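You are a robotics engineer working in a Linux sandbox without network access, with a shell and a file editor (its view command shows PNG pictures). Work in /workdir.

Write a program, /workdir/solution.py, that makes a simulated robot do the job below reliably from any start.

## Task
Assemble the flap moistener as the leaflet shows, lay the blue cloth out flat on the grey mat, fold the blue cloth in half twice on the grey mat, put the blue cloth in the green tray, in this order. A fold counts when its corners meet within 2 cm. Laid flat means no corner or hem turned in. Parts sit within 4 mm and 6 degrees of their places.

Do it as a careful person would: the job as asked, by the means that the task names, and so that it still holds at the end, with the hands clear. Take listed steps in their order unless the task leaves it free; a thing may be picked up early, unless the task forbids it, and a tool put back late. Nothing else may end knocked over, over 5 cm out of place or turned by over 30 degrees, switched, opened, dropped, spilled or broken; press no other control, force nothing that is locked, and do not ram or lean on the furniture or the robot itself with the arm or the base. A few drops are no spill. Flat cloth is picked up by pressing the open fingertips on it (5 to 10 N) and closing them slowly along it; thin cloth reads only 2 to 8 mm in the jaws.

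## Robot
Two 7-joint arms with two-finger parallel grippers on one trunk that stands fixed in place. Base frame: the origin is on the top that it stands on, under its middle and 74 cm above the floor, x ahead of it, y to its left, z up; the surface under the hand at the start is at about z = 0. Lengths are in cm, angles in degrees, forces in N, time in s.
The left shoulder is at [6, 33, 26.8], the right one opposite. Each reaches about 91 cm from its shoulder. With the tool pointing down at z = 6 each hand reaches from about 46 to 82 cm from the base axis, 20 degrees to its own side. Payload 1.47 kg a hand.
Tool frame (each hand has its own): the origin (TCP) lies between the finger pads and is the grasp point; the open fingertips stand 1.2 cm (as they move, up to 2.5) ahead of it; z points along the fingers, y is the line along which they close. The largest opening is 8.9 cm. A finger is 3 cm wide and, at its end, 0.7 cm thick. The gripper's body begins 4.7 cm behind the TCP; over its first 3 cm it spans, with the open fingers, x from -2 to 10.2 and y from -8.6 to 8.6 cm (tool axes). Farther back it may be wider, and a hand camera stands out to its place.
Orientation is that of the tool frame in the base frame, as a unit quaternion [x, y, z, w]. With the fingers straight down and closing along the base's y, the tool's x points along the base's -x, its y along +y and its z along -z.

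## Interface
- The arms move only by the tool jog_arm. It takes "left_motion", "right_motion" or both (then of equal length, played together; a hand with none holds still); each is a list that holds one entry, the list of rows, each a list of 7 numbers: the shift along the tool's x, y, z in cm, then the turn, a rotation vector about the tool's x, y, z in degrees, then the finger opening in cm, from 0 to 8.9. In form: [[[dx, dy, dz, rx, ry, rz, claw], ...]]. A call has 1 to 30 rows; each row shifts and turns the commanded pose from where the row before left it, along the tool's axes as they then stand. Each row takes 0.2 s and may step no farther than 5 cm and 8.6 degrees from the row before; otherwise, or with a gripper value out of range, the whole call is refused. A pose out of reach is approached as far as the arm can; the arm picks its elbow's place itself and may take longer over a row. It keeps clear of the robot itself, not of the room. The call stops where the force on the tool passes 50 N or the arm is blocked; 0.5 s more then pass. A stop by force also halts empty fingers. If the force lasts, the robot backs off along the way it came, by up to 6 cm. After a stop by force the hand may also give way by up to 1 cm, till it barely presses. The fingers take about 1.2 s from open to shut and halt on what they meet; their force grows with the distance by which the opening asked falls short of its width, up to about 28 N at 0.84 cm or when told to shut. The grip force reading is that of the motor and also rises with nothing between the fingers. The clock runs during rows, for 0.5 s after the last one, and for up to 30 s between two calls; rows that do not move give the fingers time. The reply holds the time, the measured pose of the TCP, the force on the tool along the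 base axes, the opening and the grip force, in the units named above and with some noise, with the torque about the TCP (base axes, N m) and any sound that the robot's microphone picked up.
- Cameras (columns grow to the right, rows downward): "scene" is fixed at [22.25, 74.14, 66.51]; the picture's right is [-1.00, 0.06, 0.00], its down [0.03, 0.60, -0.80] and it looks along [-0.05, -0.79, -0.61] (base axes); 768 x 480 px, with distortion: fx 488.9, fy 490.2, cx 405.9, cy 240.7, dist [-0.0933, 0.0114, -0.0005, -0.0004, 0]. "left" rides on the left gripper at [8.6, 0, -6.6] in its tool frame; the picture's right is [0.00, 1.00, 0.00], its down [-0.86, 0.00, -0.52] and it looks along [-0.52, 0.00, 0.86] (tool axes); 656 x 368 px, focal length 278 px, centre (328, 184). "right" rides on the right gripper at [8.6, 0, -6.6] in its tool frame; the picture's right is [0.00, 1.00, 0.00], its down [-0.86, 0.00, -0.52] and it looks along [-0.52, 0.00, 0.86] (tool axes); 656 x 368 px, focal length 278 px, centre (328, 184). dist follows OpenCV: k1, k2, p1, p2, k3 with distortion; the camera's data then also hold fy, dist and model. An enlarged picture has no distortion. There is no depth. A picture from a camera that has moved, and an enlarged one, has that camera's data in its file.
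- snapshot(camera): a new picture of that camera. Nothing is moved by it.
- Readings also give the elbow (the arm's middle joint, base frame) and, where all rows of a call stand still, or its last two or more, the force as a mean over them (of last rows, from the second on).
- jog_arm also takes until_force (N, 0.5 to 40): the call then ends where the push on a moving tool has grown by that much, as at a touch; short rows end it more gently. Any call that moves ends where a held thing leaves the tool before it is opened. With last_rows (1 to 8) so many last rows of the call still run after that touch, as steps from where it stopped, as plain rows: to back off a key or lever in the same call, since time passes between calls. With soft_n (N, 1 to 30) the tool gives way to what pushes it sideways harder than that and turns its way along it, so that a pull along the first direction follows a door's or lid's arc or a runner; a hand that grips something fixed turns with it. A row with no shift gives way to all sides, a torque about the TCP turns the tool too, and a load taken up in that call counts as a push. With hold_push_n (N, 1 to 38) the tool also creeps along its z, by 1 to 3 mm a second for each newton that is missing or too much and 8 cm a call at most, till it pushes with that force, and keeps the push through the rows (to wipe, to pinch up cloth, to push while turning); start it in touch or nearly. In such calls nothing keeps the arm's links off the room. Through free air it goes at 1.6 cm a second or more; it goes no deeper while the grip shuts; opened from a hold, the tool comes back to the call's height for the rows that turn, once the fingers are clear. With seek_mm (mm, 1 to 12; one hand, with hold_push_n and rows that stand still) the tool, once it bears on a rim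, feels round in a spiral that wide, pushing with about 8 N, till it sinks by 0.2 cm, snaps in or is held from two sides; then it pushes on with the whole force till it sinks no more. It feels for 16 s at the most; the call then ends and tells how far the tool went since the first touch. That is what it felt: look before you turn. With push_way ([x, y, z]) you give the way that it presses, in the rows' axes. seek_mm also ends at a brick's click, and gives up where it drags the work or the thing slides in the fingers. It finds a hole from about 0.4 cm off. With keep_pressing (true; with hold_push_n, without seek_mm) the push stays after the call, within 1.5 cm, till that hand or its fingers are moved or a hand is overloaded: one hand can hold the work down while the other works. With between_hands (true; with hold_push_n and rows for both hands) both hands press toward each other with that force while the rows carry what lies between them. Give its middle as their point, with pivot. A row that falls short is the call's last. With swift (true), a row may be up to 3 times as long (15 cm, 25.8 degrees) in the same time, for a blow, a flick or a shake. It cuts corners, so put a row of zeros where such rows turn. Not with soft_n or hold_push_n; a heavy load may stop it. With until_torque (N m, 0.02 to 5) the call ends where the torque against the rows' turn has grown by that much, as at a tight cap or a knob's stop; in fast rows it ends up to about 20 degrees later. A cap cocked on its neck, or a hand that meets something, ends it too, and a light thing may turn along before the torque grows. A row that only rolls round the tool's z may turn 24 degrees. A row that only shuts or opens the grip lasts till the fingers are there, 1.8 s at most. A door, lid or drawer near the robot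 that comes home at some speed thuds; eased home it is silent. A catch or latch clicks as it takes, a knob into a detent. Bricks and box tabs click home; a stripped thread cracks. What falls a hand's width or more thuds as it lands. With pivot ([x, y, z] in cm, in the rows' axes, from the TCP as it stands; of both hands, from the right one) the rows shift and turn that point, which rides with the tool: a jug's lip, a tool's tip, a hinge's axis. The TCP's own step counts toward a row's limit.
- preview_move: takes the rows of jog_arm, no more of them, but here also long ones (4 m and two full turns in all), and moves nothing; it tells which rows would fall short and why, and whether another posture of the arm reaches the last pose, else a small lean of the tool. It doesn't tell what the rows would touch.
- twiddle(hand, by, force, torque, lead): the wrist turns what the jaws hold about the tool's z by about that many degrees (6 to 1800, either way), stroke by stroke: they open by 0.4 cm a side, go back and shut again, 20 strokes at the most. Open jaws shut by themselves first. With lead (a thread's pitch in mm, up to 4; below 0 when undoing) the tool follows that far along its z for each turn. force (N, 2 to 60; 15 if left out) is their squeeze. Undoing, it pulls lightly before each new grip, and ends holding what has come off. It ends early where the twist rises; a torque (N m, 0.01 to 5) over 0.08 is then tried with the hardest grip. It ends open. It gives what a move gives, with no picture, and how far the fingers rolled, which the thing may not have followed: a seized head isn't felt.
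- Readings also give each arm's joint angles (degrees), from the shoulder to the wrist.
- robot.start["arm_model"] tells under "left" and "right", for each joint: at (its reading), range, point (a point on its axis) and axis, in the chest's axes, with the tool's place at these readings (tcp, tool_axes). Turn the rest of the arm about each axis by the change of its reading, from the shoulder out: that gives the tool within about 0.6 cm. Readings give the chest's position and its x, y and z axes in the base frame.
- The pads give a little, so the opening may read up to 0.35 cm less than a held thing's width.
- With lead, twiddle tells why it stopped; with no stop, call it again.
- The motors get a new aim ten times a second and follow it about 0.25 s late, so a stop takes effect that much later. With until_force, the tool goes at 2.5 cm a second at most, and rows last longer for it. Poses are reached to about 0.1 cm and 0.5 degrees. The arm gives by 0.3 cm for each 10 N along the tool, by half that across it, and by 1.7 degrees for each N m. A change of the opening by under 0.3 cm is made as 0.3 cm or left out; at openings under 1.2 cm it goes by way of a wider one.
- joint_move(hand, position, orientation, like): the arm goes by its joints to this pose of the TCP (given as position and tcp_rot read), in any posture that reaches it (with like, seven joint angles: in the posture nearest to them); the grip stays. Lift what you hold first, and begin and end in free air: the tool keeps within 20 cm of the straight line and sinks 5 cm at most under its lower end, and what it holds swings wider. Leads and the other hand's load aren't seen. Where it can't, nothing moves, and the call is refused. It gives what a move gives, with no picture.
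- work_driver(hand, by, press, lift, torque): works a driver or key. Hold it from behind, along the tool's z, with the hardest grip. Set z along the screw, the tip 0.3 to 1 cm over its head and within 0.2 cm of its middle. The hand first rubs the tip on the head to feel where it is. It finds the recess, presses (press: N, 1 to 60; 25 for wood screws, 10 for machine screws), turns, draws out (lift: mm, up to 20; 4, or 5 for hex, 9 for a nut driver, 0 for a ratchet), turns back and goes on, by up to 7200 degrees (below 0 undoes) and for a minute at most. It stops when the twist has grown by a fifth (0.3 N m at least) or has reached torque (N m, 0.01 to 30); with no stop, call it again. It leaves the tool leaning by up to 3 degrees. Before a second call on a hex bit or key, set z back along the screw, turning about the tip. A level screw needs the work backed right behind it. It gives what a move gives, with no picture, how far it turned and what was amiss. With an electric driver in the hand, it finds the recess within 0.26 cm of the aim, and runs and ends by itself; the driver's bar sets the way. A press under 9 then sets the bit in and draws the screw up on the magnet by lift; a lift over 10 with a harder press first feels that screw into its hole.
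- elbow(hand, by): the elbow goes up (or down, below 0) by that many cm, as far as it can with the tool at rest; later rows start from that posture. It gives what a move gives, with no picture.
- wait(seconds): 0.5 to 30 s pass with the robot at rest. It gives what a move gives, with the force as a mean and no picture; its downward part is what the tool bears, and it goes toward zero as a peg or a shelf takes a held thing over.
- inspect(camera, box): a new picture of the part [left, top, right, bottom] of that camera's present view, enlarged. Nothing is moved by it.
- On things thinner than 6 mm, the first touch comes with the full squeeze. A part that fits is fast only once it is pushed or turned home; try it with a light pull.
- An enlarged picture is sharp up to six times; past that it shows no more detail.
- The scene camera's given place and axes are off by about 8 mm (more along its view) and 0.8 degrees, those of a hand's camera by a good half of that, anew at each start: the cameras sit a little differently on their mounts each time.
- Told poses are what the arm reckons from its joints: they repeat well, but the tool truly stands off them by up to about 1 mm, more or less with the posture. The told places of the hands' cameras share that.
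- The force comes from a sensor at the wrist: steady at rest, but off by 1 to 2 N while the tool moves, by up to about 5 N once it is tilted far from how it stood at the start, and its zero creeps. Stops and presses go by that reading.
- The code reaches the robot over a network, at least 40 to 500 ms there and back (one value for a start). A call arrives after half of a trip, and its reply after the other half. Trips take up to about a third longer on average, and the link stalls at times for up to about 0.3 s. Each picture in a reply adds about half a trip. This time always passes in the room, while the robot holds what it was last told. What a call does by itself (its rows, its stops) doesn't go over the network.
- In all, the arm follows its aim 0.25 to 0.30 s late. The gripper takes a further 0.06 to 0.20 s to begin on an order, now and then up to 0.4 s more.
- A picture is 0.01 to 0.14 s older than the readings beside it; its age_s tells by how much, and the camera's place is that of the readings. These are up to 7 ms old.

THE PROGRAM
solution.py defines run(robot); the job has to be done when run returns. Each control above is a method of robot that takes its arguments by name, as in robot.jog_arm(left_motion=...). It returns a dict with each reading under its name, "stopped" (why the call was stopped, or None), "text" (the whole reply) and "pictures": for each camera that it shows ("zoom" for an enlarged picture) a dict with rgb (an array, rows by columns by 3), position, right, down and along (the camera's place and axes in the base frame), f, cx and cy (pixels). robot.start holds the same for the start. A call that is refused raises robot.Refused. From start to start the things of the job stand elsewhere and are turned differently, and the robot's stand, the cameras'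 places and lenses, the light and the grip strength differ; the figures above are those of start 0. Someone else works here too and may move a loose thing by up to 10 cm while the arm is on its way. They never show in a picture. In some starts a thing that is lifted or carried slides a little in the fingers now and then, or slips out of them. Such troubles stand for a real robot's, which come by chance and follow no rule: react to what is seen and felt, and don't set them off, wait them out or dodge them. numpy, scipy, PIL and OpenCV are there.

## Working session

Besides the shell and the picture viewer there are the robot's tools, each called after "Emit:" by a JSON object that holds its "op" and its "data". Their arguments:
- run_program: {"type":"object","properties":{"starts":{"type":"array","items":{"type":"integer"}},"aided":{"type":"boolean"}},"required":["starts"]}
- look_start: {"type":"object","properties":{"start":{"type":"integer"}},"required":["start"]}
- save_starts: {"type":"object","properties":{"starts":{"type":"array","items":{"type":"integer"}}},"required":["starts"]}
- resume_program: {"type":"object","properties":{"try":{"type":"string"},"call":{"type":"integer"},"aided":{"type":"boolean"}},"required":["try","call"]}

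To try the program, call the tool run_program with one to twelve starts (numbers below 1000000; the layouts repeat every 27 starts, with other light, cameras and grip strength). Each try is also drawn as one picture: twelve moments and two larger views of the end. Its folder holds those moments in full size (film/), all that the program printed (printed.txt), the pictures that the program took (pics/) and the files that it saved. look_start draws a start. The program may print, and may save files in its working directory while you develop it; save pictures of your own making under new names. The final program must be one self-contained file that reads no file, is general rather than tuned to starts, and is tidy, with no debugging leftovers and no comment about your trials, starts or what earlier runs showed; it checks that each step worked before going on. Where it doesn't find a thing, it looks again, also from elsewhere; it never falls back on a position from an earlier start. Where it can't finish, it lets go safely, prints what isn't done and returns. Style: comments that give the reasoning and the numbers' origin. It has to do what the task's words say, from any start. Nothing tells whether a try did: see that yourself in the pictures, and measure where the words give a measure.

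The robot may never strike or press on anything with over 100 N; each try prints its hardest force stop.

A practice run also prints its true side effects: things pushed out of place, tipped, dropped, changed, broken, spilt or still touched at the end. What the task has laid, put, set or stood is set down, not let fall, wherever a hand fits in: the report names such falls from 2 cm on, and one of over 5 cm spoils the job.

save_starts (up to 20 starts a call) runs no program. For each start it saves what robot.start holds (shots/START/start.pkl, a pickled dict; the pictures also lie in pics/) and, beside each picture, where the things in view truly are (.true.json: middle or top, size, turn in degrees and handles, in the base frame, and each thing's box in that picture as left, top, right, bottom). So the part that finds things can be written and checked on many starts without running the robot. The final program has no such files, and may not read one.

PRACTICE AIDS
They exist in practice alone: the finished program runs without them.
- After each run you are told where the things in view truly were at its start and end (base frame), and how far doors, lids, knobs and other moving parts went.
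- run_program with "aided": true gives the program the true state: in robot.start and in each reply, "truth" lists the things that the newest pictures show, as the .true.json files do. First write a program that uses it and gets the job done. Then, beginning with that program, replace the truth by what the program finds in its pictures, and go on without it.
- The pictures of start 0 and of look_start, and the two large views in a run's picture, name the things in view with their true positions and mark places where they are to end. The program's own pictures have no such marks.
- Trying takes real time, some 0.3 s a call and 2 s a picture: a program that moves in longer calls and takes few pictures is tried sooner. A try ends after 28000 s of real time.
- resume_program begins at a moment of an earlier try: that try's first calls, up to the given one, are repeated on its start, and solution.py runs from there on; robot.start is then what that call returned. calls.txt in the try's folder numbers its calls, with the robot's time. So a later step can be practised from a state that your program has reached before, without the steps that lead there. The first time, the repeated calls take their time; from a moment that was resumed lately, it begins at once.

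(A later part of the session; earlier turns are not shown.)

```bash
cd /workdir; sed -n 30,71p dev/devlib.py; cat dev/t_plan.py; cat dev/lib0.py | head -50
```

```text
            return r
        return call
def truth_obstacles(rig, T):
    for n, x in T.items():
        if 'centre' in x and 'size' in x and 'cloth' not in n:
            sz = x['size'] if n != 'white roller' else [3.8, 8.8, 4.2]
            rig.obstacles[n] = Box(x['centre'][:2], x['yaw'], sz[0], sz[1], x['foot_top_z'][1])
    if 'grey mat' in T and 'moistener leaflet' in T:
        m = np.array(T['grey mat']['top'][:2]); n = way(T['grey mat']['yaw'] + 90)
        if n @ (np.array(T['moistener leaflet']['centre'][:2]) - m) < 0: n = -n
        rig.obstacles['wall'] = Wall(m + 48.5 * n, n)
def cam_pose(eye, side, lean=0.0):
    r = hand_down(side, CAMERA_LEAN - lean)
    return np.asarray(eye, float) - r @ CAMERA_AT, r
def guarded(f):
    def run(robot):
        try: f(robot)
        except Exception as e:
            import traceback; log(traceback.format_exc()[-1200:]); builtins.print('EXC', repr(e)[:100])
    return run

def _wrap(cls, name, show):
    f = getattr(cls, name)
    def g(self, *a, **k):
        t0 = time.process_time(); r = f(self, *a, **k); m = show(self, a, r)
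        if m is not None: log(SPY[0].n, name, m, '(%.0fs)' % (time.process_time() - t0) if time.process_time() - t0 > 3 else '')
        return r
    setattr(cls, name, g)
SPY = []
FITS = open('fits.pkl', 'wb')
def _fit(s, a, r):
    p = s.part; pts = s.edges(np.zeros(6))[0] @ p.r.T + p.p; u = s.view.project(pts)
    pickle.dump(dict(n=SPY[0].n, name=p.name, share=s.share, u=u, shown=s.view.shows(u)), FITS); FITS.flush()
    return '%s %.2f %s yaw %.1f tilt %.1f moved %s' % (p.name, s.share, p.p, p.yaw, np.degrees(np.arccos(min(p.r[2, 2], 1))), (p.middle() - s.middle) @ s.axes)
_wrap(Fit, 'adopt', _fit)
_wrap(Assembly, 'take', lambda s, a, r: '%s %s pitch %s open %s' % (a[0].name, r[0].name, r[1], r[0].opening))
_wrap(Assembly, 'insert', lambda s, a, r: '%s %s' % (a[1].name, r))
_wrap(Assembly, 'in_place', lambda s, a, r: '%s %s %s' % (a[0].name, r, (a[0].p - s.seat_of(a[0])) @ s.bearer(a[0]).r))
_wrap(Assembly, 'slide', lambda s, a, r: '%s %s' % (a, r))
_wrap(Assembly, 'make_room', lambda s, a, r: '')
_wrap(Assembly, 'hunt', lambda s, a, r: a[0].name)
def print(*a): log(SPY[0].n if SPY else '', 'PRINT', *a); builtins.print(*[str(x).replace('; the commanded pose is now the measured one', '').replace('; looking again', '') for x in a])
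# offline: can the cloth steps be planned in every layout?
from t_feas import *
import time
np.set_printoptions(precision=1,suppress=True)
MATS={3:8,12:8,18:8}
def mat_of(s,T):
    if 'grey mat' in T: m=T['grey mat']; return np.array([*m['top'][:2],m['yaw']])
    if s in MATS: return np.array([13.6,-9,-45])
    return np.array([28.3,{0:9,4:24,7:19,16:19,17:14,19:19,21:19}[s],-90])
def square(c,yaw,a=CLOTH_SIDE,b=CLOTH_SIDE): return Outline(placed(np.array([[-a,-b,0],[a,-b,0],[a,b,0],[-a,b,0]])/2,(*c,yaw))[:,:2])
class Stop(Exception): pass
def setup(s):
    rig,T=start_rig(s); mat=mat_of(s,T); n=way(mat[2]+90); n=n*np.sign(n@(np.array(T['moistener leaflet']['centre'][:2])-mat[:2])); rig.obstacles['wall']=Wall(mat[:2]+48.5*n,n)
    for k in ('blue well','felt wick','white roller','steel collar','grey mat'): rig.obstacles.pop(k,None)
    f=T['moistener foot']; rig.obstacles['moistener foot']=Box(f['centre'],f['yaw'],11.2,8,7.2)
    if s%27!=6: rig.obstacles['shirts']=Box(mat[:2]+35*left_of(n),mat[2],20,24,7)
    return rig,T,mat,Folder(rig,mat,mat,[])
if __name__=='__main__':
  for s in map(int,sys.argv[1:]):
    rig,T,mat,job=setup(s); t0=time.time(); k=np.array(T['blue cloth']['own_corners'])[:,:2]; out=str(s)
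    def lap():
        global t0
        t=time.time()-t0; t0=time.time(); return ' (%.0fs)'%t
    g=Grip(k[1],unit(k[3]-k[1]),CORNER_PINCH); sc,poses,A=max(((*job.trailing(a,at(g.xy,0),sd,g.spots(sd)),a) for a in job.arms for sd in g.sides),key=lambda x:x[0])
    if poses is None: print(s,'no trail'); continue
    a,b=poses[-5][A][0][:2],poses[-1][A][0][:2]; out+=' trail %.1f %s %s>%s'%(sc,A.name[0],a,b)+lap()
    w=unit(b-a); l=left_of(w); o=Outline(np.array([a+2*w,a+7*w-5*l,b-5*w-5*l,b,b-5*w+5*l,a+7*w+5*l]))
    got=[]; job.pinch=lambda *a:None; job.lead=lambda *a:None; job.release=lambda *a:None; rig.make_way=lambda *a:None; rig.travel=lambda *a,**k:None
    bb=job.best_bed
    def spy(*a,**k):
        r=bb(*a,**k)
        if r[1] is not None: got.append((r[0],r[2],a[3] if len(a)>3 else 0))
        return r
    job.best_bed=spy
    def go(o,a,b,span):
        got.clear(); job.stretch=lambda x:span
        if not job.spread(o,a,b,span): return None
        sc,how,inside=got[-1]; return how[0],'%.1f %s>%d%s'%(sc,how[0][1],how[0][2]%360,' flip' if inside*wrap(how[1]-how[0][2])<0 else '')
    r=go(o,*o.ends(),34.0)
    if r is None: print(out,'no chord'); continue
    bed=r[0]; out+=' chord '+r[1]+lap(); w,l=way(bed[2]),way(bed[2]+90); o=Outline(np.array([bed[1]+10*w+19*l,bed[1]+10*w-19*l,bed[1]-10*w]))
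    rs=[go(o,a,b,24.0) for _,a,b in o.hems()]; out+=' hem %s'%[r and r[1] for r in rs]+lap()
    rs=[r for r in rs if r]
    if rs:
        bed=rs[0][0]; o=square(bed[1],bed[2])
        a,b=min(((a,b) for _,a,b in o.hems()),key=lambda ab:(ab[0].xy+ab[1].xy)@way(bed[2])); r=go(o,a,b,24.0); out+=' again %s'%(r and r[1])+lap()
        if r: bed=r[0]; o=square(bed[1],bed[2])
        try:
            a=job.fold_once(o); o=square(bed[1]+a*7,heading(a),14.2); out+=' f1>%d'%heading(a)
            b=job.fold_again(o,a,Box(T['green tray']['top'],0,21,21,2.2)); o=square(bed[1]+a*7+b*7,heading(a),14.2,14.2); out+=' f2>%d'%heading(b)
            t=rig.obstacles.pop('green tray',None) or Box(T['green tray']['top'],T['green tray']['yaw'],21,21,2.2); job.planner.known.clear(); job.to_tray(o,(a,b),t); out+=' tray'
        except Trouble as e: out+=' '+str(e)
    print(out+lap(),flush=True)
import numpy as np, cv2, json, pickle, builtins
from scipy.spatial.transform import Rotation as Rot
_log=open('log.txt','w')
def print(*a): builtins.print(*a,file=_log,flush=True)
np.set_printoptions(precision=2,suppress=True,linewidth=200)
def tip(o): return 5.5*np.sqrt(1-((o-1.807)/11)**2)-3.004
def down(yaw=0.0, pitch=0.0, roll=0.0):
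    R0=np.array([[-1,0,0],[0,1,0],[0,0,-1.]])
    return Rot.from_euler('z',yaw,degrees=True).as_matrix()@R0@Rot.from_euler('y',pitch,degrees=True).as_matrix()@Rot.from_euler('x',roll,degrees=True).as_matrix()
def rodr(a,t):
    K=np.array([[0,-a[2],a[1]],[a[2],0,-a[0]],[-a[1],a[0],0]]); return np.eye(3)+np.sin(t)*K+(1-np.cos(t))*K@K
class Kin:
    def __init__(s,m,chest):
        s.at=np.array(m['at']); s.lim=np.array(m['range']); s.pt=np.array(m['point'])+chest; s.ax=np.array(m['axis']); s.ax/=np.linalg.norm(s.ax,axis=1)[:,None]
        s.tcp=np.array(m['tcp'])+chest; s.R=Rot.from_matrix(np.array(m['tool_axes']).T).as_matrix()
    def fk(s,q):
        R=np.eye(3);t=np.zeros(3);P=[];A=[]
        for i in range(7):
            P.append(R@s.pt[i]+t);A.append(R@s.ax[i])
            Ri=rodr(s.ax[i],np.radians(q[i]-s.at[i])); t=t+R@(s.pt[i]-Ri@s.pt[i]); R=R@Ri
        return R@s.tcp+t,R@s.R,np.array(P),np.array(A)
    def ik(s,p,R,q0,q3=0):
        q=np.array(q0,float); q[2]=q3; free=[0,1,3,4,5,6]
        for it in range(60):
            pp,RR,P,A=s.fk(q)
            e=np.r_[(p-pp)/30,Rot.from_matrix(R@RR.T).as_rotvec()]
            if np.abs(e).max()<1e-3: break
            J=np.r_[np.cross(A,pp-P).T/30,A.T][:,free]
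            d=J.T@np.linalg.solve(J@J.T+1e-3*np.eye(6),e); d*=min(1,0.4/np.abs(d).max())
            q[free]+=np.degrees(d)
        else: return None
        q[6]=(q[6]+180)%360-180
        return q if ((q>s.lim[:,0])&(q<s.lim[:,1])).all() else None
    def solve(s,p,R,q3=0):
        az=np.degrees(np.arctan2(p[1]-s.pt[0,1],p[0]-s.pt[0,0]))*s.ax[0,2]
        q=np.array([az,0,0,100,0,80,0.]); RR=s.fk(q)[1]
        M=RR.T@R; q[6]=np.degrees(np.arctan2(M[1,0]-M[0,1],M[0,0]+M[1,1]))*np.sign(s.fk(q)[3][6]@RR[:,2])
        return s.ik(np.array(p,float),R,q,q3)
class Bot:
    def __init__(s, robot):
        s.r=robot; s.last=robot.start; s.claw={h:robot.start[h+'_opening'] for h in('left','right')}
        s.kin={h:Kin(robot.start['arm_model'][h],np.array(robot.start['chest position'])) for h in s.claw}
    def pose(s,h):
        return np.array(s.last[h+'_position']), Rot.from_quat(s.last[h+'_tcp_rot']).as_matrix()
    def rows(s,p0,R0,p1,R1,claw,step=4.0,ang=8.0,n=None):
        rv=Rot.from_matrix(R0.T@R1).as_rotvec(degrees=True)
        n=n or int(max(1,np.ceil(np.linalg.norm(p1-p0)/step),np.ceil(np.linalg.norm(rv)/ang)))
        out=[];R=R0.copy();dR=Rot.from_rotvec(rv/n,degrees=True).as_matrix()
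        for i in range(n):
            out.append([*map(float,R.T@(p1-p0)/n),*map(float,rv/n),float(min(8.9,claw))]);R=R@dR
```

```bash
cd /workdir; cat src/e_room.py; for r in runs/027_*; do echo == $r; grep -v "^  File\|^    \|release" $r/log.txt | cut -c1-150 | grep -v "truth" | head -40; done | head -150
```

```text
# ---------------------------------------------------------------------------------------------
# The room: mat, camera calibration, leaflet and wall
# ---------------------------------------------------------------------------------------------

MAT_SIZE = (46.0, 34.0)
WALL_FROM_MAT = 48.5         # the wall runs along the mat, this far from its middle
EDGE_FROM_MAT = 30.0         # and the top's front edge, on the other side
LEAFLET_SIZE = (42.0, 19.3, 26.5)


def brightness(view):
    return view.log.mean(axis=2)


def find_mat(views):
    """(x, y, yaw) of the dark rectangle on the light top, or None."""
    chart = Chart((22, 0), 60, 0.5)
    light = chart.merge(views, lambda v: brightness(v) - np.percentile(brightness(v), 75), 0)
    dark = np.clip(-light, 0.2, 0.6) - 0.4
    rim, normals = rectangle(*MAT_SIZE, 0, 0.5)
    points = np.vstack([rim - normals * 1.2, rim + normals * 1.2])
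    weights = np.repeat([2.5, -2.5], len(rim)) / len(rim)
    score, xy, yaw = max(((*chart.peak(gather(dark, chart.stamp(placed(points, (0, 0, yaw)),
                                                                weights))), yaw)
                          for yaw in range(0, 180, 3)), key=lambda found: found[0])
    return np.array([*xy, yaw]) if score > 0.5 else None


def calibrate(views, mat):
    """Fit the mat's pose and both cameras' mounts to the mat's edges in all the views.

    Returns the mat's pose and, for each hand, how far its camera's mount is still in doubt (cm).
    """
    rim, normals = rectangle(*MAT_SIZE, 0.05, 0.7, margin=1.0)
    tangents = np.cross(UP, normals)
    mounts = {view.hand: view.mount for view in views}
    slot = {hand: slice(3 + 6 * k, 9 + 6 * k) for k, hand in enumerate(mounts)}
    state = np.concatenate([mat, *mounts.values()])
    for reach in (14, 7, 3, 2):
        seen = []
        for view in views:
            pixels, across, offsets, slopes = across_edges(
                view, placed(rim, state), placed(tangents, (0, 0, state[2])), reach)
            # Seen from above, the normals in the picture point out of the mat: dark to light.
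            shift, height = strongest(offsets, slopes.min(axis=2))
            good = view.shows(pixels) & (height > 0.2)
            seen.append((view, good, (pixels + shift[:, None] * across)[good], across[good]))

        def misses(state):
            points = placed(rim, state)
            edges = [((view.project(points[good], state[slot[view.hand]]) - found) * across).sum(1)
                     for view, good, found, across in seen]
            return np.concatenate(edges + [state[3:] * 0.5])

        fit = optimize.least_squares(misses, state, loss="cauchy", f_scale=reach / 5)
        state = fit.x
        for hand, mount in mounts.items():
            mount[:] = state[slot[hand]]
    spread = np.sqrt(np.diag(np.linalg.inv(fit.jac.T @ fit.jac)))
    return state[:3], {hand: float(spread[slot[hand]][:3].max()) for hand in mounts}


def raised_points(views):
    """Points of printed things above the top, from features matched between the views."""
    sift, matcher = cv2.SIFT_create(), cv2.BFMatcher()
    features = [sift.detectAndCompute(cv2.cvtColor(v.rgb, cv2.COLOR_RGB2GRAY), v.free)
                for v in views]
    points = []
    for (a, (keys_a, marks_a)), (b, (keys_b, marks_b)) in itertools.combinations(
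            zip(views, features), 2):
        eye_a, eye_b = a.pose()[0], b.pose()[0]
        if dist(eye_a, eye_b) < 6 or min(len(keys_a), len(keys_b)) < 2:
            continue
        for best, second in matcher.knnMatch(marks_a, marks_b, k=2):
            if best.distance < 0.75 * second.distance:
                ray_a = a.rays(keys_a[best.queryIdx].pt)
                ray_b = b.rays(keys_b[best.trainIdx].pt)
                s, t = np.linalg.lstsq(np.c_[ray_a, -ray_b], eye_b - eye_a, rcond=None)[0]
                if min(s, t) > 12 and dist(eye_a + s * ray_a, eye_b + t * ray_b) < 0.25:
                    points.append(eye_a + s * ray_a)
    points = np.reshape(points, (-1, 3))
    return points[(points[:, 2] > 2) & (points[:, 2] < LEAFLET_SIZE[2] + 1)]


def find_leaflet(views):
    """The leaflet as an obstacle, from the leaning plane on which its print lies; or None."""
    points = raised_points(views)
    points, best = points[points[:, 2] > 5], (20, None, None)
    for yaw in range(360):
        foot = points[:, :2] @ way(yaw + 90) - points[:, 2] * np.tan(np.radians(Board.LEAN))
        near = np.abs(foot[:, None] - foot[None, ::4]) < 0.5
        on = near[:, np.argmax(near.sum(axis=0))] if near.size else []
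        if np.sum(on) > best[0]:
            best = (np.sum(on), yaw, (points[on, :2] @ way(yaw), np.median(foot[on])))
    if best[1] is None:
        return None
    (along, foot), (length, depth, height) = best[2], LEAFLET_SIZE
    # Whatever was not seen of its length may lie at either end.
    first, last = np.percentile(along, [1, 99])
    length += max(length - (last - first), 0)
    centre = way(best[1]) * (first + last) / 2 + way(best[1] + 90) * (foot + depth / 2)
    return Board(centre, best[1], length, depth, height)


def hide_leaflet(view, leaflet):
    """Blank the leaflet in a view: its drawings have the colours of the things themselves."""
    corners = leaflet.corners()
    corners[1::4] += leaflet.axes[:, 1] * LEAFLET_SIZE[2] * np.tan(np.radians(Board.LEAN))
    corners[3::4] = corners[1::4]
    eye, axes = view.pose()
    edges = np.vstack([np.linspace(a, b, 20) for a, b in itertools.combinations(corners, 2)])
    ahead = edges[(edges - eye) @ axes[:, 2] > 5]
    if len(ahead) > 2:
        view.hide(ahead)


def patch(views, cue, level, z, least_area):
    """The box round the largest patch of the top where a cue passes a level, or None."""
    chart = Chart((28, 0), 72, 0.5)
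    mask = np.nan_to_num(chart.merge(views, cue, z)) > level
    labels, count = ndimage.label(ndimage.binary_opening(mask, iterations=2))
    sizes = np.bincount(labels.ravel())[1:] * chart.step ** 2
    if count == 0 or sizes.max() < least_area:
        return None
    xy, size, yaw = cv2.minAreaRect(np.float32(chart.xy[labels == np.argmax(sizes) + 1]))
    return Box(xy, yaw, size[0] + 1, size[1] + 1, 2 * z)


def tint(view, red, green, blue):
    """A mix of the colours' logarithms, less that of the light top, whose tint is the light's."""
    mix = view.log @ np.float32([red, green, blue])
    light = brightness(view)
    plain = (light > np.percentile(light, 50)) & (np.ptp(view.log, axis=2) < 0.25)
    return mix - (np.median(mix[plain]) if plain.any() else 0.0)


def yellowness(view):
    return np.minimum(tint(view, 0, 1, -1), 1.2 - 2 * tint(view, 1, -1, 0))


def greenness(view):
    return np.minimum(tint(view, -1, 1, 0), tint(view, 0, 1, -1))


def survey_pose(arm, pitch, spin):
    """A pose high over the top and in front of the mast, where nothing can stand."""
    r = hand_down(-15, pitch) @ turn(UP, -spin)
    p = np.array([30.0, 16.0, 66.0]) + 24.7 * r[:, 2]
    mirror = np.diag([1, -arm.mirror, 1])
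    return mirror @ p, mirror @ r @ mirror, FULL_OPEN


def survey(rig):
    """Look all round, calibrate the cameras and note the room. Returns the mat and the views."""
    arms, views = list(rig.arms.values()), []
    rig.move_both([{arm: (at(arm.p, max(arm.p[2], 37)), arm.r, FULL_OPEN) for arm in arms}], 4.5)
    homes = {arm: arm.posture(*survey_pose(arm, 12, 0)[:2]) for arm in arms}
    for arm in sorted(arms, key=lambda a: -gap(rig.bulk(a, homes[a]), rig.bulk(rig.other(a)))):
        rig.repose(arm, homes[arm])
    for turns in (((12, 0), (12, 80), (30, 60), (42, 0), (30, -60), (12, -80)),
                  ((0, -40), (25, -100), (25, 0), (0, 40), (25, 110))):
        for pitch, spin in turns:
            rig.move_both([{arm: survey_pose(arm, pitch, spin) for arm in arms}], 4.5)
            views += [rig.look(arm) for arm in arms]
        mat = find_mat(views)
        if mat is not None:
            mat, doubt = calibrate(views, mat)
            leaflet = find_leaflet(views)
            if leaflet is not None and max(doubt.values()) < 0.25:
                break
    else:
        raise Trouble("the mat or the leaflet is not to be seen")
    back = way(mat[2] + 90) * np.sign(way(mat[2] + 90) @ leaflet.axes[:2, 1])
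    rig.obstacles.update(leaflet=leaflet, wall=Wall(mat[:2] + back * WALL_FROM_MAT, back))
    for view in views:
        hide_leaflet(view, leaflet)
    shirts = patch(views, yellowness, 0.5, 3.5, 80)
    if shirts is not None:
        rig.obstacles["shirts"] = shirts
    return mat, views


== runs/027_start1
variant 1 (2.4, 2.7) 35 (2.6, 2.8)
24 look area 0.21 long 20 sides [11.01 19.67 10.68 16.06] cut [1.95 3.57 0.55 1.16] over -7.9 hems [np.float64(2.07), np.float64(2.72)] 
29 still_there True [26.    0.85 16.    1.  ] 
30 pinched left +0.0 [24.9  13.55  0.19] o 0.27 f [ 0.3 -1.3  4.6] 
34 trail  (4s)
36 look area 0.64 long 37 sides [27.66 17.78 28.7  31.94] cut [0.75 4.44 0.39 6.02] over 6.8 hems [np.float64(1.31), np.float64(1.39), np.float64(1.45
43 pinched left +0.0 [46.69 35.19  0.17] o 0.27 f [-0.7  1.6  8.1] 
44 pinched right +0.0 [44.33  5.44  0.14] o 0.24 f [-0.2 -2.2  8.1] 
46 stretch 31.7 [-1.3 -0.8 -0.2] [ 1.5  1.2 -0.3] 
49 spread 34.0 True 
55 look area 0.38 long 36 sides [23.46  2.9  20.85 36.33] cut [ 0.89 -2.01  0.41  0.12] over 3.1 hems [np.float64(1.16), np.float64(1.65), np.float64(
61 still_there True [31.    0.81 21.    1.  ] 
62 pinched left +0.0 [41.28 17.08  0.19] o 0.00 f [ 0.7 -1.7  5. ] 
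66 pinched left +0.6 [40.61 17.81  0.18] o 0.21 f [-0.2 -1.9  7.6] 
67 pinched right +0.0 [21.27 20.81  0.2 ] o 0.24 f [-1.6 -1.   6.2] 
70 stretch 21.5 [-0.1 -2.1 -0.5] [0.4 1.8 0.2] 
73 spread 24.0 True (14s)
76 look area 0.98 long 39 sides [28.63 28.34 27.82 28.47] cut [1.92 0.12 2.02 0.29] over 9.5 hems [0.26, np.float64(0.26), 0.29] 
84 stroke [25.73 39.19] 7.0 True 
84 stroke [54.77 10.33] 7.2 False 
87 look area 0.97 long 39 sides [28.68 29.03 27.98 27.26] cut [0.05 2.45 0.75 0.97] over 6.1 hems [0.23, np.float64(0.26), 0.33] 
93 stroke [51.34 12.15] 8.1 True 
93 stroke [23.41 41.52] 6.5 False 
97 look area 0.98 long 39 sides [28.53 28.92 28.06 27.51] cut [0.08 2.13 0.74 1.08] over 6.2 hems [0.23, np.float64(0.24), 0.31] 
104 stroke [51.25 12.  ] 7.5 True 
104 stroke [23.39 41.51] 6.5 False 
107 look area 0.98 long 39 sides [27.65 28.57 28.34 28.72] cut [0.15 1.84 0.73 1.11] over 6.8 hems [0.17, 0.22, 0.32] 
114 stroke [51.77 11.6 ] 6.9 True 
114 stroke [23.74 41.  ] 6.5 False 
117 look area 0.62 long 32 sides [31.07 24.83 17.   23.49] cut [3.74 0.88 4.68 2.23] over 14.7 hems [np.float64(0.95), np.float64(1.01), np.float64(1.
125 pinched left +0.0 [30.27 30.24  0.18] o 0.21 f [-1.7  0.3  5.5] 
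126 pinched right +0.0 [43.65 10.77  0.16] o 0.00 f [-0.1 -1.6  6.9] 
130 pinched right +0.6 [43.35 11.69  0.15] o 0.24 f [-0.7 -2.3  8. ] 
132 stretch 24.4 [-0.1 -1.5 -0.3] [0.3 2.1 0.1] 
135 spread 24.0 True (13s)
138 look area 0.98 long 40 sides [28.06 28.4  28.47 28.29] cut [0.28 1.84 0.7  1.28] over 9.5 hems [0.21, 0.24, 0.25] 
145 stroke [54.11 11.2 ] 6.9 True 
151 stroke [54.77 39.59] 6.5 True 
151 stroke [26.3  39.88] 6.5 False 
154 look area 0.99 long 40 sides [28.26 28.01 28.33 29.12] cut [0.37 1.57 0.51 1.42] over 11.2 hems [0.2, 0.23, 0.27] 
== runs/027_start11
variant 11 (3.0, 3.3) 35 (2.6, 2.8)
24 look area 0.26 long 25 sides [12.62 22.68 10.95 17.74] cut [0.98 1.37 2.45 1.13] over -5.7 hems [np.float64(1.47), np.float64(1.56), np.float64(1.7
30 pinched left +0.0 [25.01 13.96  0.21] o 0.23 f [ 0.8 -1.6  6.2] 
34 trail  
37 look area 0.62 long 38 sides [19.71 31.67 18.26 32.03] cut [0.59 6.06 0.18 2.77] over -0.8 hems [np.float64(1.38), np.float64(1.44)] 
44 pinched left +0.0 [41.43 33.31  0.21] o 0.19 f [0.7 1.7 6.9] 
45 pinched right +0.0 [19.95 10.85  0.13] o 0.23 f [-1.5 -1.1  7.5] 
47 stretch 30.4 [-2.8  0.1 -0.3] [ 2.7  0.7 -0.3] 
50 spread 34.0 True 
54 look area 0.36 long 33 sides [17.09  7.11 21.55 35.62] cut [ 0.01 -0.25  0.43  4.27] over 18.8 hems [0.91, np.float64(1.02), np.float64(1.23)] 
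54 spread 24.0 False 
62 pinched left +0.0 [31.39 39.28  0.32] o 0.23 f [-1.5  0.   7.3] 
63 pinched right +0.0 [45.96 26.92  0.16] o 0.15 f [-0.4 -1.6  7.2] 
64 PRINT cloth: stopped in row 16 (right hand): the held thing left the tool; the commanded pose is now the measured one; looking again
e fingers")
<run_path>.Trouble: stopped in row 16 (right hand): the held thing left the tool; the commanded pose is now the measured one

During handling of the above exception, another exception occurred:

Traceback (most recent call last):
TypeError: 'NoneType' object is not subscriptable

== runs/027_start13
variant 13 (3.0, 3.3) 35 (2.6, 2.8)
24 look area 0.22 long 20 sides [13.92 20.23  8.21 16.43] cut [2.77 4.81 0.37 0.47] over -6.4 hems [np.float64(1.29), np.float64(3.05)] 
30 pinched left +0.0 [24.44 14.99  0.16] o 0.23 f [ 0.1 -0.7  6.5] 
34 trail  (5s)
38 look area 0.61 long 38 sides [24.29 35.9  13.74 30.98] cut [0.37 7.44 0.19 3.19] over 6.0 hems [np.float64(0.76), np.float64(1.92)] 
46 pinched left +0.0 [47.18 35.83  0.39] o 0.29 f [1.8 0.4 8.5] 
47 pinched right +0.0 [29.97  8.88  0.2 ] o 0.13 f [-1.4 -1.5  7.6] 
51 pinched right +0.6 [30.26  9.44  0.17] o 0.29 f [-1.  -1.7  8.8] 
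53 stretch 32.7 [-1.1 -1.6 -0.4] [ 1.4  1.3 -0.2] 
56 spread 34.0 True 
59 look area 0.46 long 36 sides [21.46  4.52 26.2  41.21] cut [ 1.17 -0.75 -1.21  4.09] over 4.0 hems [0.54, np.float64(0.71)] 
66 still_there True [32.    0.53 19.    1.  ] 
67 pinched left +0.0 [43.24 19.43  0.24] o 0.00 f [ 0.3 -1.   6.3] 
71 pinched left +0.6 [42.23 19.75  0.22] o 0.23 f [ 1.3 -1.4  5.9] 
72 pinched right +0.0 [21.82 16.44  0.21] o 0.29 f [-1.6  0.3  6.7] 
74 stretch 21.5 [-0.9 -0.5  0.1] [ 1.3 -0.1 -0.8] 
78 spread 24.0 True (3s)
82 look area 0.74 long 35 sides [24.69 22.95 26.33 24.67] cut [ 0.63 -0.67  1.43  1.67] over 2.2 hems [np.float64(0.77), np.float64(0.8), np.float64(0
82 spread 24.0 False (31s)
90 pinched left +0.0 [44.67 25.2   0.32] o 0.23 f [0.8 1.5 6.8] 
91 pinched right +0.0 [44.82  4.51  0.17] o 0.20 f [ 1.  -1.8  6.7] 
93 stretch 22.2 [ 0.7 -1.7  0.7] [0.1 1.9 0. ] 
96 spread 24.0 True 
99 look area 0.99 long 39 sides [28.83 28.16 28.04 28.83] cut [0.78 0.45 0.92 2.03] over 3.8 hems [0.19, np.float64(0.2), np.float64(0.56)] 
106 stroke [19.82 30.01] 6.5 True 
112 stroke [49.09  3.28] 6.5 True 
119 stroke [48.62 31.31] 7.3 True 
125 look area 1.00 long 41 sides [28.44 28.1  28.19 28.83] cut [0.46 0.15 1.04 0.65] over 7.6 hems [0.09, np.float64(0.2), 0.23] 
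131 stroke [52.92 35.17] 6.5 True 
134 look area 1.00 long 41 sides [28.32 28.12 28.28 28.97] cut [0.5  0.17 0.37 0.68] over 8.3 hems [0.15, 0.16, np.float64(0.21)] 
141 slide [38.7  21.35] -> [31.29 16.04 89.99] 
144 look area 1.01 long 41 sides [28.7  28.25 28.37 28.73] cut [0.47 0.14 0.52 0.65] over 1.1 hems [0.12, 0.15, 0.22] 
151 slide [31.57 15.89] -> [31.29 16.04 89.99] 
153 look area 1.01 long 41 sides [28.62 28.32 28.57 28.43] cut [0.39 0.16 0.58 0.65] over 1.1 hems [0.12, 0.15, 0.17] 
159 slide [31.57 15.85] -> [31.29 16.04 89.99] 
162 look area 1.01 long 41 sides [28.77 28.25 28.62 28.5 ] cut [0.49 0.16 0.55 0.64] over 1.0 hems [0.09, 0.15, 0.15] 
169 still_there True [25.    0.68 19.    1.  ] 
170 pinched left +0.0 [43.37 28.26  0.37] o 0.20 f [ 1.  -0.2  6.4] 
171 pinched right +0.0 [19.03 27.62  0.64] o 0.16 f [-1.1  0.1  7.1] 
178 look area 0.52 long 32 sides [29.14 14.91 28.75 13.84] cut [ 0.3   0.43  0.4  -0.05] over 1.5 hems [0.05, np.float64(0.37)] 
== runs/027_start14
variant 14 (2.4, 2.7) 0.0 (3.4, 3.6)
24 look area 0.25 long 21 sides [21.16 12.35 15.87  9.93] cut [0.69 2.18 0.89 0.48] over -7.8 hems [np.float64(1.64), np.float64(1.72), np.float64(1.8
30 pinched left +0.0 [29.09 13.73  0.18] o 0.20 f [-1.1 -2.1  7. ] 
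34 trail  
37 look area 0.61 long 36 sides [21.25 23.96 17.18 40.9 ] cut [8.32 1.79 1.96 2.98] over 2.1 hems [np.float64(2.2), np.float64(2.26)] 
44 pinched left +0.0 [39.66 32.41  0.17] o 0.32 f [-0.3  0.7  5.4] 
45 pinched right +0.0 [19.48  9.89  0.21] o 0.24 f [-1.3 -0.7  5.9] 
47 stretch 35.1 [-2.8 -0.4 -0.1] [ 2.  -0.3 -0.6] 
50 spread 34.0 True 
53 look area 0.55 long 36 sides [23.81 19.57 31.86 30.38] cut [ 5.44 -0.12  3.56  0.36] over 13.9 hems [0.09, np.float64(0.93), np.float64(2.75)] 
61 pinched left +0.0 [36.48 23.46  0.25] o 0.28 f [-0.3  1.1  6.3] 
62 pinched right +0.0 [53.26  6.62  0.51] o 0.69 f [2.6 0.5 7.1] 
63 PRINT cloth: stopped in row 5 (right hand): the held thing left the tool; the commanded pose is now the measured one; looking again
he fingers")
<run_path>.Trouble: stopped in row 5 (right hand): the held thing left the tool; the commanded pose is now the measured one

During handling of the above exception, another exception occurred:

Traceback (most recent call last):
TypeError: 'NoneType' object is not subscriptable

== runs/027_start2
variant 2 (3.0, 3.3) 0.0 (2.6, 2.8)
24 look area 0.26 long 21 sides [17.01 14.36 10.29 25.29] cut [7.61 0.27 0.26 0.21] over -1.4 hems [np.float64(1.28), np.float64(1.79), np.float64(1.9
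32 still_there True [20.   0.7 22.   1. ] 
33 pinched right +0.0 [20.69 18.87  0.18] o 0.24 f [ 0.7 -2.4  7.3] 
37 trail  (3s)
40 look area 0.61 long 38 sides [23.72 31.01 17.32 31.08] cut [0.4  6.7  2.83 2.21] over 2.6 hems [0.48, np.float64(0.98), np.float64(2.13)] 
48 pinched left +0.0 [40.18 32.66  0.23] o 0.20 f [1.2 1.1 5.7] 
49 pinched right +0.0 [20.52  7.33  0.18] o 0.20 f [-1.  -1.1  6. ] 
51 stretch 35.2 [-1.4 -1.1 -0.4] [1.7 1.9 0. ] 
54 spread 34.0 True (15s)
57 look area 0.56 long 38 sides [29.15 33.86 29.54 17.2 ] cut [3.49 0.25 6.84 0.18] over 7.7 hems [np.float64(0.39), np.float64(0.51), np.float64(2.29
64 pinched left +0.0 [48.7  45.41  0.19] o 0.24 f [0.8 1.5 6.2] 
65 pinched right +0.0 [46.32 23.2   0.21] o 0.15 f [ 1.1 -0.5  6.2] 
68 stretch 22.8 [-0.2 -1.8 -0.5] [0.2 1.7 0.1] 
71 spread 24.0 True (12s)
74 look area 0.98 long 39 sides [28.18 27.67 27.99 29.06] cut [1.1  0.85 2.01 0.31] over 9.6 hems [0.16, np.float64(0.19), 0.24] 
80 stroke [26.04 16.17] 6.5 True 
87 stroke [54.21 16.51] 6.5 True 
93 stroke [54.94 44.17] 7.2 True 
97 look area 1.00 long 40 sides [28.41 28.31 28.14 28.86] cut [1.01 0.45 0.9  0.2 ] over 9.8 hems [0.14, 0.14, 0.19] 
103 stroke [25.9  16.31] 6.5 True 
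109 stroke [55.17 44.43] 6.5 True 
```

```bash
cd /workdir; cat src/i_assemble.py; cat dev/exp11.py dev/t_feas.py
```

```text
# ---------------------------------------------------------------------------------------------
# Assembling the moistener
# ---------------------------------------------------------------------------------------------

HOVER = 6.5      # from this far over a grasp the hand's camera has the part in mid picture
LIFT = 1.3       # parts are carried this low, so that one that slips out comes to no harm
LYING = (9, 9, 0.2, 0.6, 0.6, 30)      # spreads for a part that lies on the level
ASKEW = (9, 9, 1.0, 8, 8, 30)          # and for one that may have landed on something


def grasp_pose(part, origin, side, pitch):
    """The tool's pose with the jaws shut on a part whose origin is there."""
    r = hand_down(side, pitch)
    return origin + UP * part.grip - r[:, 2] * tip_lead(part.width), r


def sides_for(part, yaw):
    """The headings of the camera with which a hand holds a part in line with this yaw."""
    return (yaw + 90, yaw - 90) if part.round else (yaw, yaw + 180)


class Assembly:
    """The leaflet's steps: the well on the foot, then wick, roller and collar on the well."""

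    def __init__(self, rig, mat, views):
        self.rig, self.mat = rig, mat
        self.foot, self.well, self.wick, self.roller, self.collar = self.parts = (
            Foot(), Well(), Wick(), Roller(), Collar())
        self.built, known = [self.foot], []
        for part in (self.foot, self.well, self.wick, self.collar, self.roller):
            part.put(*search(views, part, (28, 0), 70, known)[0][1:])
            known.append(part)
        self.rig.obstacles["chock"] = Box(self.roller.p, self.roller.yaw, 5.5, 5.5, 1.2)
        self.note()

    def note(self):
        self.rig.obstacles.update({part.name: part.box() for part in self.parts})

    def others(self, part):
        return [other for other in self.parts if other is not part]

    def bearer(self, part):
        return self.foot if part is self.well else self.well

    # ---- finding ----

    def sight(self, arm, part, spans, spreads=LYING, view=None):
        """Correct a part's pose from where the hand is; False if it is not there."""
        view = view or self.rig.look(arm, part.corners(spans[0]))
        spans = (*spans[:5], 0 if part.round else spans[5])
        screens = [other for other in self.others(part) if dist(other.p, part.p) < 15
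                   and not (part in self.built and other in self.built)]
        found = Fit(view, part, spreads, screens=screens).adopt(spans)
        self.note()
        return found

    def examine(self, part, spans, spreads=LYING):
        """Like sight(), with whichever idle hand gets the best view."""
        view = self.rig.look_down(part.corners(1.0), 25, enlarge=True)
        return self.sight(None, part, spans, spreads, view)

    def hunt(self, part):
        """Find a part that is not where it was: round that place first, then all over the top."""
        last, views, tried = at(part.p, 0), [], []
        taken = [other for other in self.others(part) if other not in self.built]
        rounds = [[last], [last], [last + at(22 * way(a), 0) for a in (0, 90, 180, 270)]]
        for spots, reach in zip(rounds, (16, 25, 50)):
            for spot in spots:
                try:
                    views.append(self.rig.look_down(
                        Box(spot, 0, 16, 16, 1).corners()[::2], 45,
                        not_from=views[-1].pose()[0] if views else None))
                except Trouble:
                    continue
            for score, xy, yaw in search(views, part, last, reach, taken)[:3] if views else ():
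                if score < 0.12 or any(dist(xy, other) < 1.5 for other in tried):
                    continue
                tried.append(xy)
                part.put(xy, yaw, part.p[2] if part in self.built else None)
                try:
                    if self.examine(part, (2, 2, 0, 0, 0, 18), ASKEW):
                        return
                except Trouble:
                    continue
            part.put(last, part.yaw, part.p[2])
        raise Trouble(f"the {part.name} is not to be found")

    def hunt_base(self):
        """Find the foot, with what stands on it; the well shows best once it is there."""
        lead = self.built[min(len(self.built) - 1, 1)]
        if not self.examine(lead, (2, 2, 0, 0, 0, 18)):
            self.hunt(lead)
        self.align(lead)

    def align(self, lead):
        """Have the parts that are built so far stand where this one of them is seen."""
        for part in self.built:
            part.put(lead.p, lead.yaw, 0 if part is self.foot else self.seat_of(part)[2])
        self.note()

    def seat_of(self, part):
        return self.bearer(part).p + UP * part.seat

    # ---- choosing a hand ----

    def room(self, arm, part, origin, side, pitch, skip):
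        """The clearance for taking or leaving a part there, and for hovering over that place."""
        (p, r), least = grasp_pose(part, origin, side, pitch), 2.5
        other = self.rig.fixed_bulk(self.rig.other(arm))
        for rise in (0, HOVER):
            room, q = self.rig.best_posture(arm, p + UP * rise, r, part.width + part.spare, skip,
                                            other)
            if q is None:
                return room
            least = min(least, room)
        return least - max(abs(q[6]) - 110, 0) / 40

    def placings(self, arm, part, pitch, seat, yaw):
        """(clearance, side) of the better way round for this hand to put a part in its place."""
        skip = [other.name for other in (part, *self.built, self.well)]
        return max((self.room(arm, part, seat, side, pitch, skip)
                    - abs(wrap(side - side_of(arm.r))) / 900 * arm.busy, side)
                   for side in sides_for(part, yaw))

    def takings(self, part):
        """{(arm, pitch): (clearance, side)} for the ways to take a part where it lies."""
        sides = range(0, 360, 30) if part.round else (part.yaw, part.yaw + 180)
        skip = [part.name] + [other.name for other in self.built if dist(other.p, part.p) < 4]
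        skip += ["chock"] * (part is self.roller)
        return {(arm, pitch): max((self.room(arm, part, part.p, side, pitch, skip)
                                   - abs(pitch) / 30, side) for side in sides)
                for arm in self.rig.arms.values() for pitch in part.pitches}

    def best_way(self, part, takings, seat, yaw):
        """(clearance, arm, side, pitch) of the best way to take a part and put it in place."""
        best = (-99.0, None, 0, 0)
        for (arm, pitch), (room, side) in sorted(takings.items(), key=lambda item: -item[1][0]):
            if room > best[0]:
                room = min(room, self.placings(arm, part, pitch, seat, yaw)[0] - abs(pitch) / 30)
                best = max(best, (room, arm, side, pitch), key=lambda way_: way_[0])
        return best

    # ---- the foot ----

    def make_room(self):
        """Slide the foot a little where it lies too close to the robot for the hands to work."""
        foot, rest = self.foot, self.parts[1:]
        takings = {part: self.takings(part) for part in rest}
        limits = {part: min(max(takings[part].values())[0], 1.3) for part in rest}

        def lack(xy):
            """How much less room the hands have at a foot there than they have anyway."""
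            return max(limits[part] - self.best_way(
                part, takings[part], at(xy, part.seat + (part is not self.well)), foot.yaw)[0]
                for part in rest)

        for _ in range(3):
            now = lack(foot.p)
            if now < 0.5:
                return
            slides = []
            for wall, aside in itertools.product(range(0, 360, 90), (0, 25, -25)):
                for length in (3, 6, 9, 13):
                    end = foot.p[:2] + length * way(foot.yaw + wall + aside)
                    lane = self.lane(end)
                    if lane < -0.5:
                        break
                    # The cloth will need the middle of the mat.
                    cost = (max(lack(end), 0) + length / 30 + abs(aside) / 100 + max(1 - lane, 0)
                            + max(25 - dist(end, self.mat[:2]), 0) / 6)
                    slides.append((cost, wall, end))
            for cost, wall, end in sorted(slides, key=lambda slide: slide[0])[:6]:
                if cost < now and self.slide(foot.yaw + wall, 3.3 if wall % 180 == 0 else 1.9, end):
                    break
            else:
                return
            self.hunt_base()

    def lane(self, end):
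        """The least gap to other things that the foot has at the end and midway of a slide."""
        foot = self.foot
        rim = Foot.outline[::3, :3] @ foot.r.T
        points = np.vstack([rim + at(foot.p[:2] + (end - foot.p[:2]) * s, 0) for s in (0.5, 1)])
        robot = np.vstack([MAST[:1]] + [arm.shape[:1] for arm in self.rig.arms.values()])
        return min(gap(np.c_[points, np.ones(len(points))], robot),
                   *(thing.distance(points).min() for name, thing in self.rig.obstacles.items()
                     if name != foot.name))

    def slide(self, toward, reach, end):
        """Draw the foot to `end` with shut fingertips in its pocket; False if no hand can."""
        rig, foot = self.rig, self.foot
        start = at(foot.p[:2] + way(toward) * reach, 1.0)
        shift = at(end - foot.p[:2] + way(toward) * 0.3, 0)
        options = []
        for arm, side, lean in itertools.product(rig.arms.values(), (90, -90), LEANS):
            p, r, _ = tip_pose(start, toward + side, 0, lean)
            other = rig.fixed_bulk(rig.other(arm))
            room = min(rig.best_posture(arm, p + step, r, 0, [foot.name], other)[0]
                       for step in (0 * UP, 4 * UP, shift))
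            options.append((min(room, 2) - np.linalg.norm(lean) / 30, arm, p, r))
        room, arm, p, r = max(options, key=lambda option: option[0])
        if room < -1:
            return False
        rig.travel(arm, p + 4 * UP, r, 0, [foot.name])
        rig.move(arm, p + 1.2 * UP)
        rig.move(arm, p - 0.3 * UP, step=0.15, until_force=2.5)
        if arm.p[2] - p[2] < 0.95:
            rig.move(arm, arm.aim_p + 0.1 * UP)
            rig.move(arm, arm.aim_p + shift, step=0.5, until_force=18)
            foot.p = foot.p + at(arm.p - p, 0) - at(way(toward) * 0.3, 0)
        rig.move(arm, arm.aim_p - at(way(toward) * 0.4, 0))
        rig.move(arm, arm.aim_p + 6 * UP)
        return True

    # ---- taking and placing ----

    def take(self, part):
        """Pick a part up; returns the arm and its pitch."""
        rig = self.rig
        for _ in range(3):
            room, arm, side, pitch = self.best_way(part, self.takings(part), self.seat_of(part),
                                                   self.bearer(part).yaw)
            if room < -1.5:
                raise Trouble(f"no hand can take the {part.name} to its place")
            p, r = grasp_pose(part, part.p, side, pitch)
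            rig.travel(arm, p + HOVER * UP, r, part.width + part.spare)
            before, yaw = part.p, part.yaw
            if not self.sight(arm, part, (2, 2, 0, 0, 0, 18), LYING if part.p[2] < 0.5 else ASKEW):
                self.hunt(part)
            elif dist(before, part.p) < 1.2 and (part.round or abs(wrap(yaw - part.yaw)) < 10):
                break
        else:
            raise Trouble(f"the {part.name} does not stay put")
        p, r = grasp_pose(part, part.p, side + (0 if part.round else wrap(part.yaw - yaw)), pitch)
        rig.move(arm, p + UP * (part.size[2] - part.grip + 1.0), r)
        if rig.move(arm, p, step=0.4, until_force=4):
            raise Trouble(f"the fingers met something beside the {part.name}")
        rig.settle(arm, p, r, 0.08)
        # Asking for 1 cm less than the width gives the full squeeze.
        rig.move(arm, claw=part.width - 1.0)
        if not -0.6 < arm.opening - part.width < 0.35:
            raise Trouble(f"the jaws did not shut on the {part.name}")
        arm.busy, self.held = True, (arm.r.T @ (part.p - arm.p), arm.r.T @ part.r)
        if rig.move(arm, p + UP * (LIFT + 1.2 * (part is self.roller)), step=0.8):
            raise Trouble(f"the {part.name} slipped")
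        return arm, pitch

    def follow_hand(self, arm, part):
        part.p, part.r = arm.p + arm.r @ self.held[0], arm.r @ self.held[1]

    def carry(self, arm, part, origin, side, pitch):
        """Bring the held part's origin to a place, as low over the top as the things allow."""
        self.follow_hand(arm, part)
        hull = part.hull()[::4]
        r = hand_down(side, pitch)
        self.rig.travel(arm, origin - r @ self.held[0], r, skip=[part.name],
                        load=np.c_[(hull - arm.p) @ arm.r, np.zeros(len(hull))])

    def free_spot(self, arm, part, near, lengths, side, pitch):
        """The spot of the top nearest the held part, at one of these lengths from a point."""
        self.follow_hand(arm, part)
        hull = (part.hull()[::4] - part.p) @ arm.r @ hand_down(side, pitch).T
        things = [thing for name, thing in self.rig.obstacles.items() if name != part.name]
        for length in lengths:
            spots = [at(near[:2] + length * way(bearing), 0) for bearing in range(0, 360, 15)]
            for spot in sorted(spots, key=lambda spot: dist(spot, part.p)):
                if (min(thing.distance(hull + spot).min() for thing in things) > 1.2
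                        and self.room(arm, part, spot + UP * LIFT, side, pitch, [part.name]) > 1):
                    return spot
        return None

    def see_held(self, arm, part):
        """Measure how the part sits in the fingers now: it may have slid or turned in them."""
        self.follow_hand(arm, part)
        view = self.rig.look(arm, part.corners(1.2))
        for sink, spans in ((0, (0.6, 0, 0.6, 0, 9, 0)), (1.2, (2.0, 0, 1.8, 0, 30, 0))):
            part.p = part.p + sink * arm.r[:, 2]
            fit = Fit(view, part, (3, 0.1, 1.0, 0.7, 12, 0.7), arm.r)
            if fit.adopt(spans) and (sink or fit.share > 0.75):
                self.held = (arm.r.T @ (part.p - arm.p), arm.r.T @ part.r)
                return
            self.follow_hand(arm, part)
        raise Trouble(f"the {part.name} is not seen in the fingers")

    def aim(self, arm, part, origin, yaw):
        """The tool's pose that has the held part level, in line with this yaw and its origin there."""
        along = part.r[:, 0]
        if part.round:
            along = np.cross(np.cross(part.r[:, 2], arm.r[:, 1]), part.r[:, 2])
        top = np.cross(along, np.cross(UP, along)) if part is self.roller else part.r[:, 2]
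        want = at(way(heading(along) + wrap(yaw - heading(along), 180)), 0)
        swing = Rotation.align_vectors([want, UP], [unit(along), unit(top)])[0].as_matrix()
        half = part.size[2] / 2
        return origin + UP * half + swing @ (arm.p - part.middle()), swing @ arm.r

    def place(self, arm, part, pitch):
        """Set the held part into its place and let go."""
        rig, bearer = self.rig, self.bearer(part)
        for attempt in range(5):
            room, side = self.placings(arm, part, pitch, self.seat_of(part), bearer.yaw)
            if room < -1.5:
                raise Trouble(f"this hand cannot put the {part.name} in its place")
            beside = self.free_spot(arm, part, bearer.p, (8, 10, 12, 14), side, pitch)
            if beside is not None and dist(part.p[:2], bearer.p[:2]) > 15:
                self.carry(arm, part, beside + UP * LIFT, side, pitch)
                self.see_held(arm, part)
            # Held a little high and back, the part leaves its place open to the camera.
            self.carry(arm, part, at(bearer.p[:2] - way(side) * (1.5 if room > 1.5 else 0),
                                     bearer.p[2] + part.entry + 2.5), side, pitch)
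            self.see_held(arm, part)
            view = rig.look(arm, bearer.corners(1.0))
            view.hide(part.hull())
            screens = [other for other in self.built if other is not bearer]
            fit = Fit(view, bearer, LYING, screens=screens, least=0.25)
            if not fit.adopt((0.4, 0.4, 0, 0, 0, 3)):
                self.hunt_base()
                continue
            seat = self.seat_of(part)
            p, r = self.aim(arm, part, seat, bearer.yaw)
            upright = grasp_pose(part, seat, side_of(r), pitch)
            if dist(p, upright[0]) > (0.75 if part.round else 1.6) or np.linalg.norm(
                    rotvec(r.T @ upright[1])) > (9 if part.round else 18):
                raise Trouble(f"the {part.name} has slid too far in the fingers")
            if self.insert(arm, part, p, r):
                return
        raise Trouble(f"the {part.name} does not go into its place")

    def insert(self, arm, part, p, r):
        """Lower the held part to its place; there let go and rise. False if it is held up."""
        rig, over = self.rig, p + UP * (part.entry - part.seat + 0.5)
        if rig.move(arm, at(over, arm.aim_p[2]), r, step=1.5) or rig.move(arm, over, step=1.5):
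            raise Trouble(f"the {part.name} slipped")
        rig.settle(arm, over, r)
        stopped = rig.move(arm, p + UP * (part.short - 0.15), step=0.15, until_force=5)
        if stopped and "left the tool" in stopped:
            raise Trouble(f"the {part.name} slipped")
        if arm.p[2] - p[2] > part.short + 0.3:
            rig.move(arm, over + 1.5 * UP, step=1.5)
            return False
        if stopped:
            rig.move(arm, arm.p + 0.05 * UP)
        opening = part.width + (0.3 if part.round else part.spare)
        rig.jog({arm: [(arm.aim_p, arm.aim_r, opening)]})
        arm.busy = False
        rig.move(arm, over + UP * (0.5 - part.grip), step=0.8)
        rig.move(arm, p + UP * (HOVER + 1), claw=part.width + part.spare)
        return True

    def in_place(self, part, arm=None):
        """Look whether a part sits in its place, to better than the task's 4 mm and 6 degrees."""
        bearer = self.bearer(part)
        view = (self.rig.look(arm, bearer.corners(1.0)) if arm else
                self.rig.look_down(bearer.corners(1.0), 25, enlarge=True))
        part.put(bearer.p, bearer.yaw, self.seat_of(part)[2])
        if part.round and not Fit(view, bearer, LYING).adopt((0.8, 0.8, 0, 0, 0, 6)):
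            return False
        seen = Fit(view, part, (9, 9, 0.6, 4, 4, 30), screens=self.built, least=0.3).adopt(
            (1.6, 1.6, 0.8, 0, 0, 0 if part.round else 12))
        miss = part.middle() - self.seat_of(part) - UP * part.size[2] / 2
        lean = abs(part.r[2, 0]) if part is self.roller else np.hypot(*part.r[:2, 2])
        # But for the wick, a part that lies level at the right height can only be in its place.
        return (seen and np.hypot(*miss[:2]) < (0.34 if part.round else 0.5) and abs(miss[2]) < 0.3
                and lean < np.radians(4)
                and (part.round or abs(wrap(part.yaw - bearer.yaw, 180)) < 4))

    def let_go(self, part):
        """After trouble: set down whatever is still held, and lift the hands clear."""
        for arm in self.rig.arms.values():
            if arm.busy:
                if arm.opening > part.width - 0.7:
                    self.set_down(arm, part)
                self.follow_hand(arm, part)
                part.put(part.p, part.yaw)
                arm.busy = False
            if arm.p[2] < 13:
                self.rig.move(arm, at(arm.aim_p, 13), step=2)

    def set_down(self, arm, part):
        """Stand the held part on the nearest free spot of the top and open the jaws."""
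        rig, side = self.rig, side_of(arm.r)
        self.follow_hand(arm, part)
        spot = self.free_spot(arm, part, part.p, (0, 4, 8, 12, 16, 22), side, 0)
        if spot is not None and dist(spot[:2], part.p[:2]) > 1:
            self.carry(arm, part, at(spot, part.p[2] + 2), side, 0)
            self.follow_hand(arm, part)
        rig.move(arm, *self.aim(arm, part, at(part.p, min(part.p[2], 3)), part.yaw), step=2)
        rig.move(arm, arm.aim_p - 3.5 * UP, step=0.25, until_force=4)
        rig.move(arm, claw=part.width + part.spare)

    def add(self, part):
        """One step of the leaflet, done anew until the part is seen in its place."""
        for _ in range(7):
            try:
                arm, pitch = self.take(part)
                self.place(arm, part, pitch)
                if self.in_place(part, arm) or self.in_place(part):
                    self.built.append(part)
                    return self.align(self.well)
            except Trouble as trouble:
                print(f"{part.name}: {trouble}; looking again")
                self.let_go(part)
                self.hunt(part)
        raise Trouble(f"the {part.name} is not in its place")

    def build(self):
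        self.hunt_base()
        self.make_room()
        for part in self.parts[1:]:
            self.add(part)


def run(robot):
    robot = Spy(robot); rig = Rig(robot)
    mat, views = survey(rig)
    pickle.dump({h: rig.arms[h].mount for h in HANDS}, open('mounts.pkl', 'wb'))
    rig.obstacles['tray'] = patch(views, greenness, 0.12, 1.1, 200)
    job = Assembly(rig, mat, views)
    def cue(v):
        return navy(v)
    b = patch(views, cue, 0.9, 3.3, 70); rig.obstacles['cloth'] = b; log('cloth', b.centre, b.half)
    job.build()
    builtins.print('built')
from t_parts import *
import json,glob
exec(open('devlib.py').read().split('def truth_obstacles')[1].join(['def truth_obstacles','']).split('def cam_pose')[0])
def start_rig(s):
    rb=type('R',(),{})(); rb.start=pickle.load(open(f'../shots/{s}/start.pkl','rb')); rig=Rig(rb); T={}
    for f in glob.glob(f'../shots/{s}/pics/*.true.json'):
        for t in json.load(open(f))['things']: T.setdefault(t['name'],{}).update(t)
    truth_obstacles(rig,T); rig.obstacles.pop('roller chock',None)
    if 'moistener leaflet' in T:
        t=T['moistener leaflet']; rig.obstacles['moistener leaflet']=Board(t['centre'],t['yaw'],42,19.3,26.5)
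    return rig,T
if __name__=='__main__':
  for s in range(27):
    rig,T=start_rig(s); out=[]
    if 'moistener foot' not in T: print(s,'no foot'); continue
    fxy,fyaw=true_pose(Foot(),T)
    for P,w,tz,seat in ((Well,5.6,2,1),(Wick,4,.85,1.45),(Roller,3.8,2.0,4.3),(Collar,5.7,.45,5.4)):
        part=P()
        if NAMES[part.name] not in T: out.append(part.name+' ?'); continue
        xy,yaw=true_pose(part,T); res=[]
        for arm in rig.arms.values():
            other=rig.fixed_bulk(rig.other(arm))
            def room(xy,z,sides,skip):
                return max(min(rig.best_posture(arm,at(xy,z+tip_lead(w)+h),hand_down(sd),w+1.6,skip,other)[0] for h in (0,6)) for sd in sides)
            a=room(xy,tz,np.arange(0,360,30) if part.round else (yaw,yaw+180),(NAMES[part.name],))
            b=room(fxy,tz+seat,(fyaw+90,fyaw-90) if part.round else (fyaw,fyaw+180),list(NAMES.values()))
            res.append((min(a,b),arm.name[0],a,b))
        m=max(res); out.append('%s %s%.1f'%(part.name,m[1],m[0])+('' if m[0]>1 else ' '+str([(r[1],round(r[2],1),round(r[3],1)) for r in res])))
    print(s,fxy,fyaw,' | '.join(out))
```

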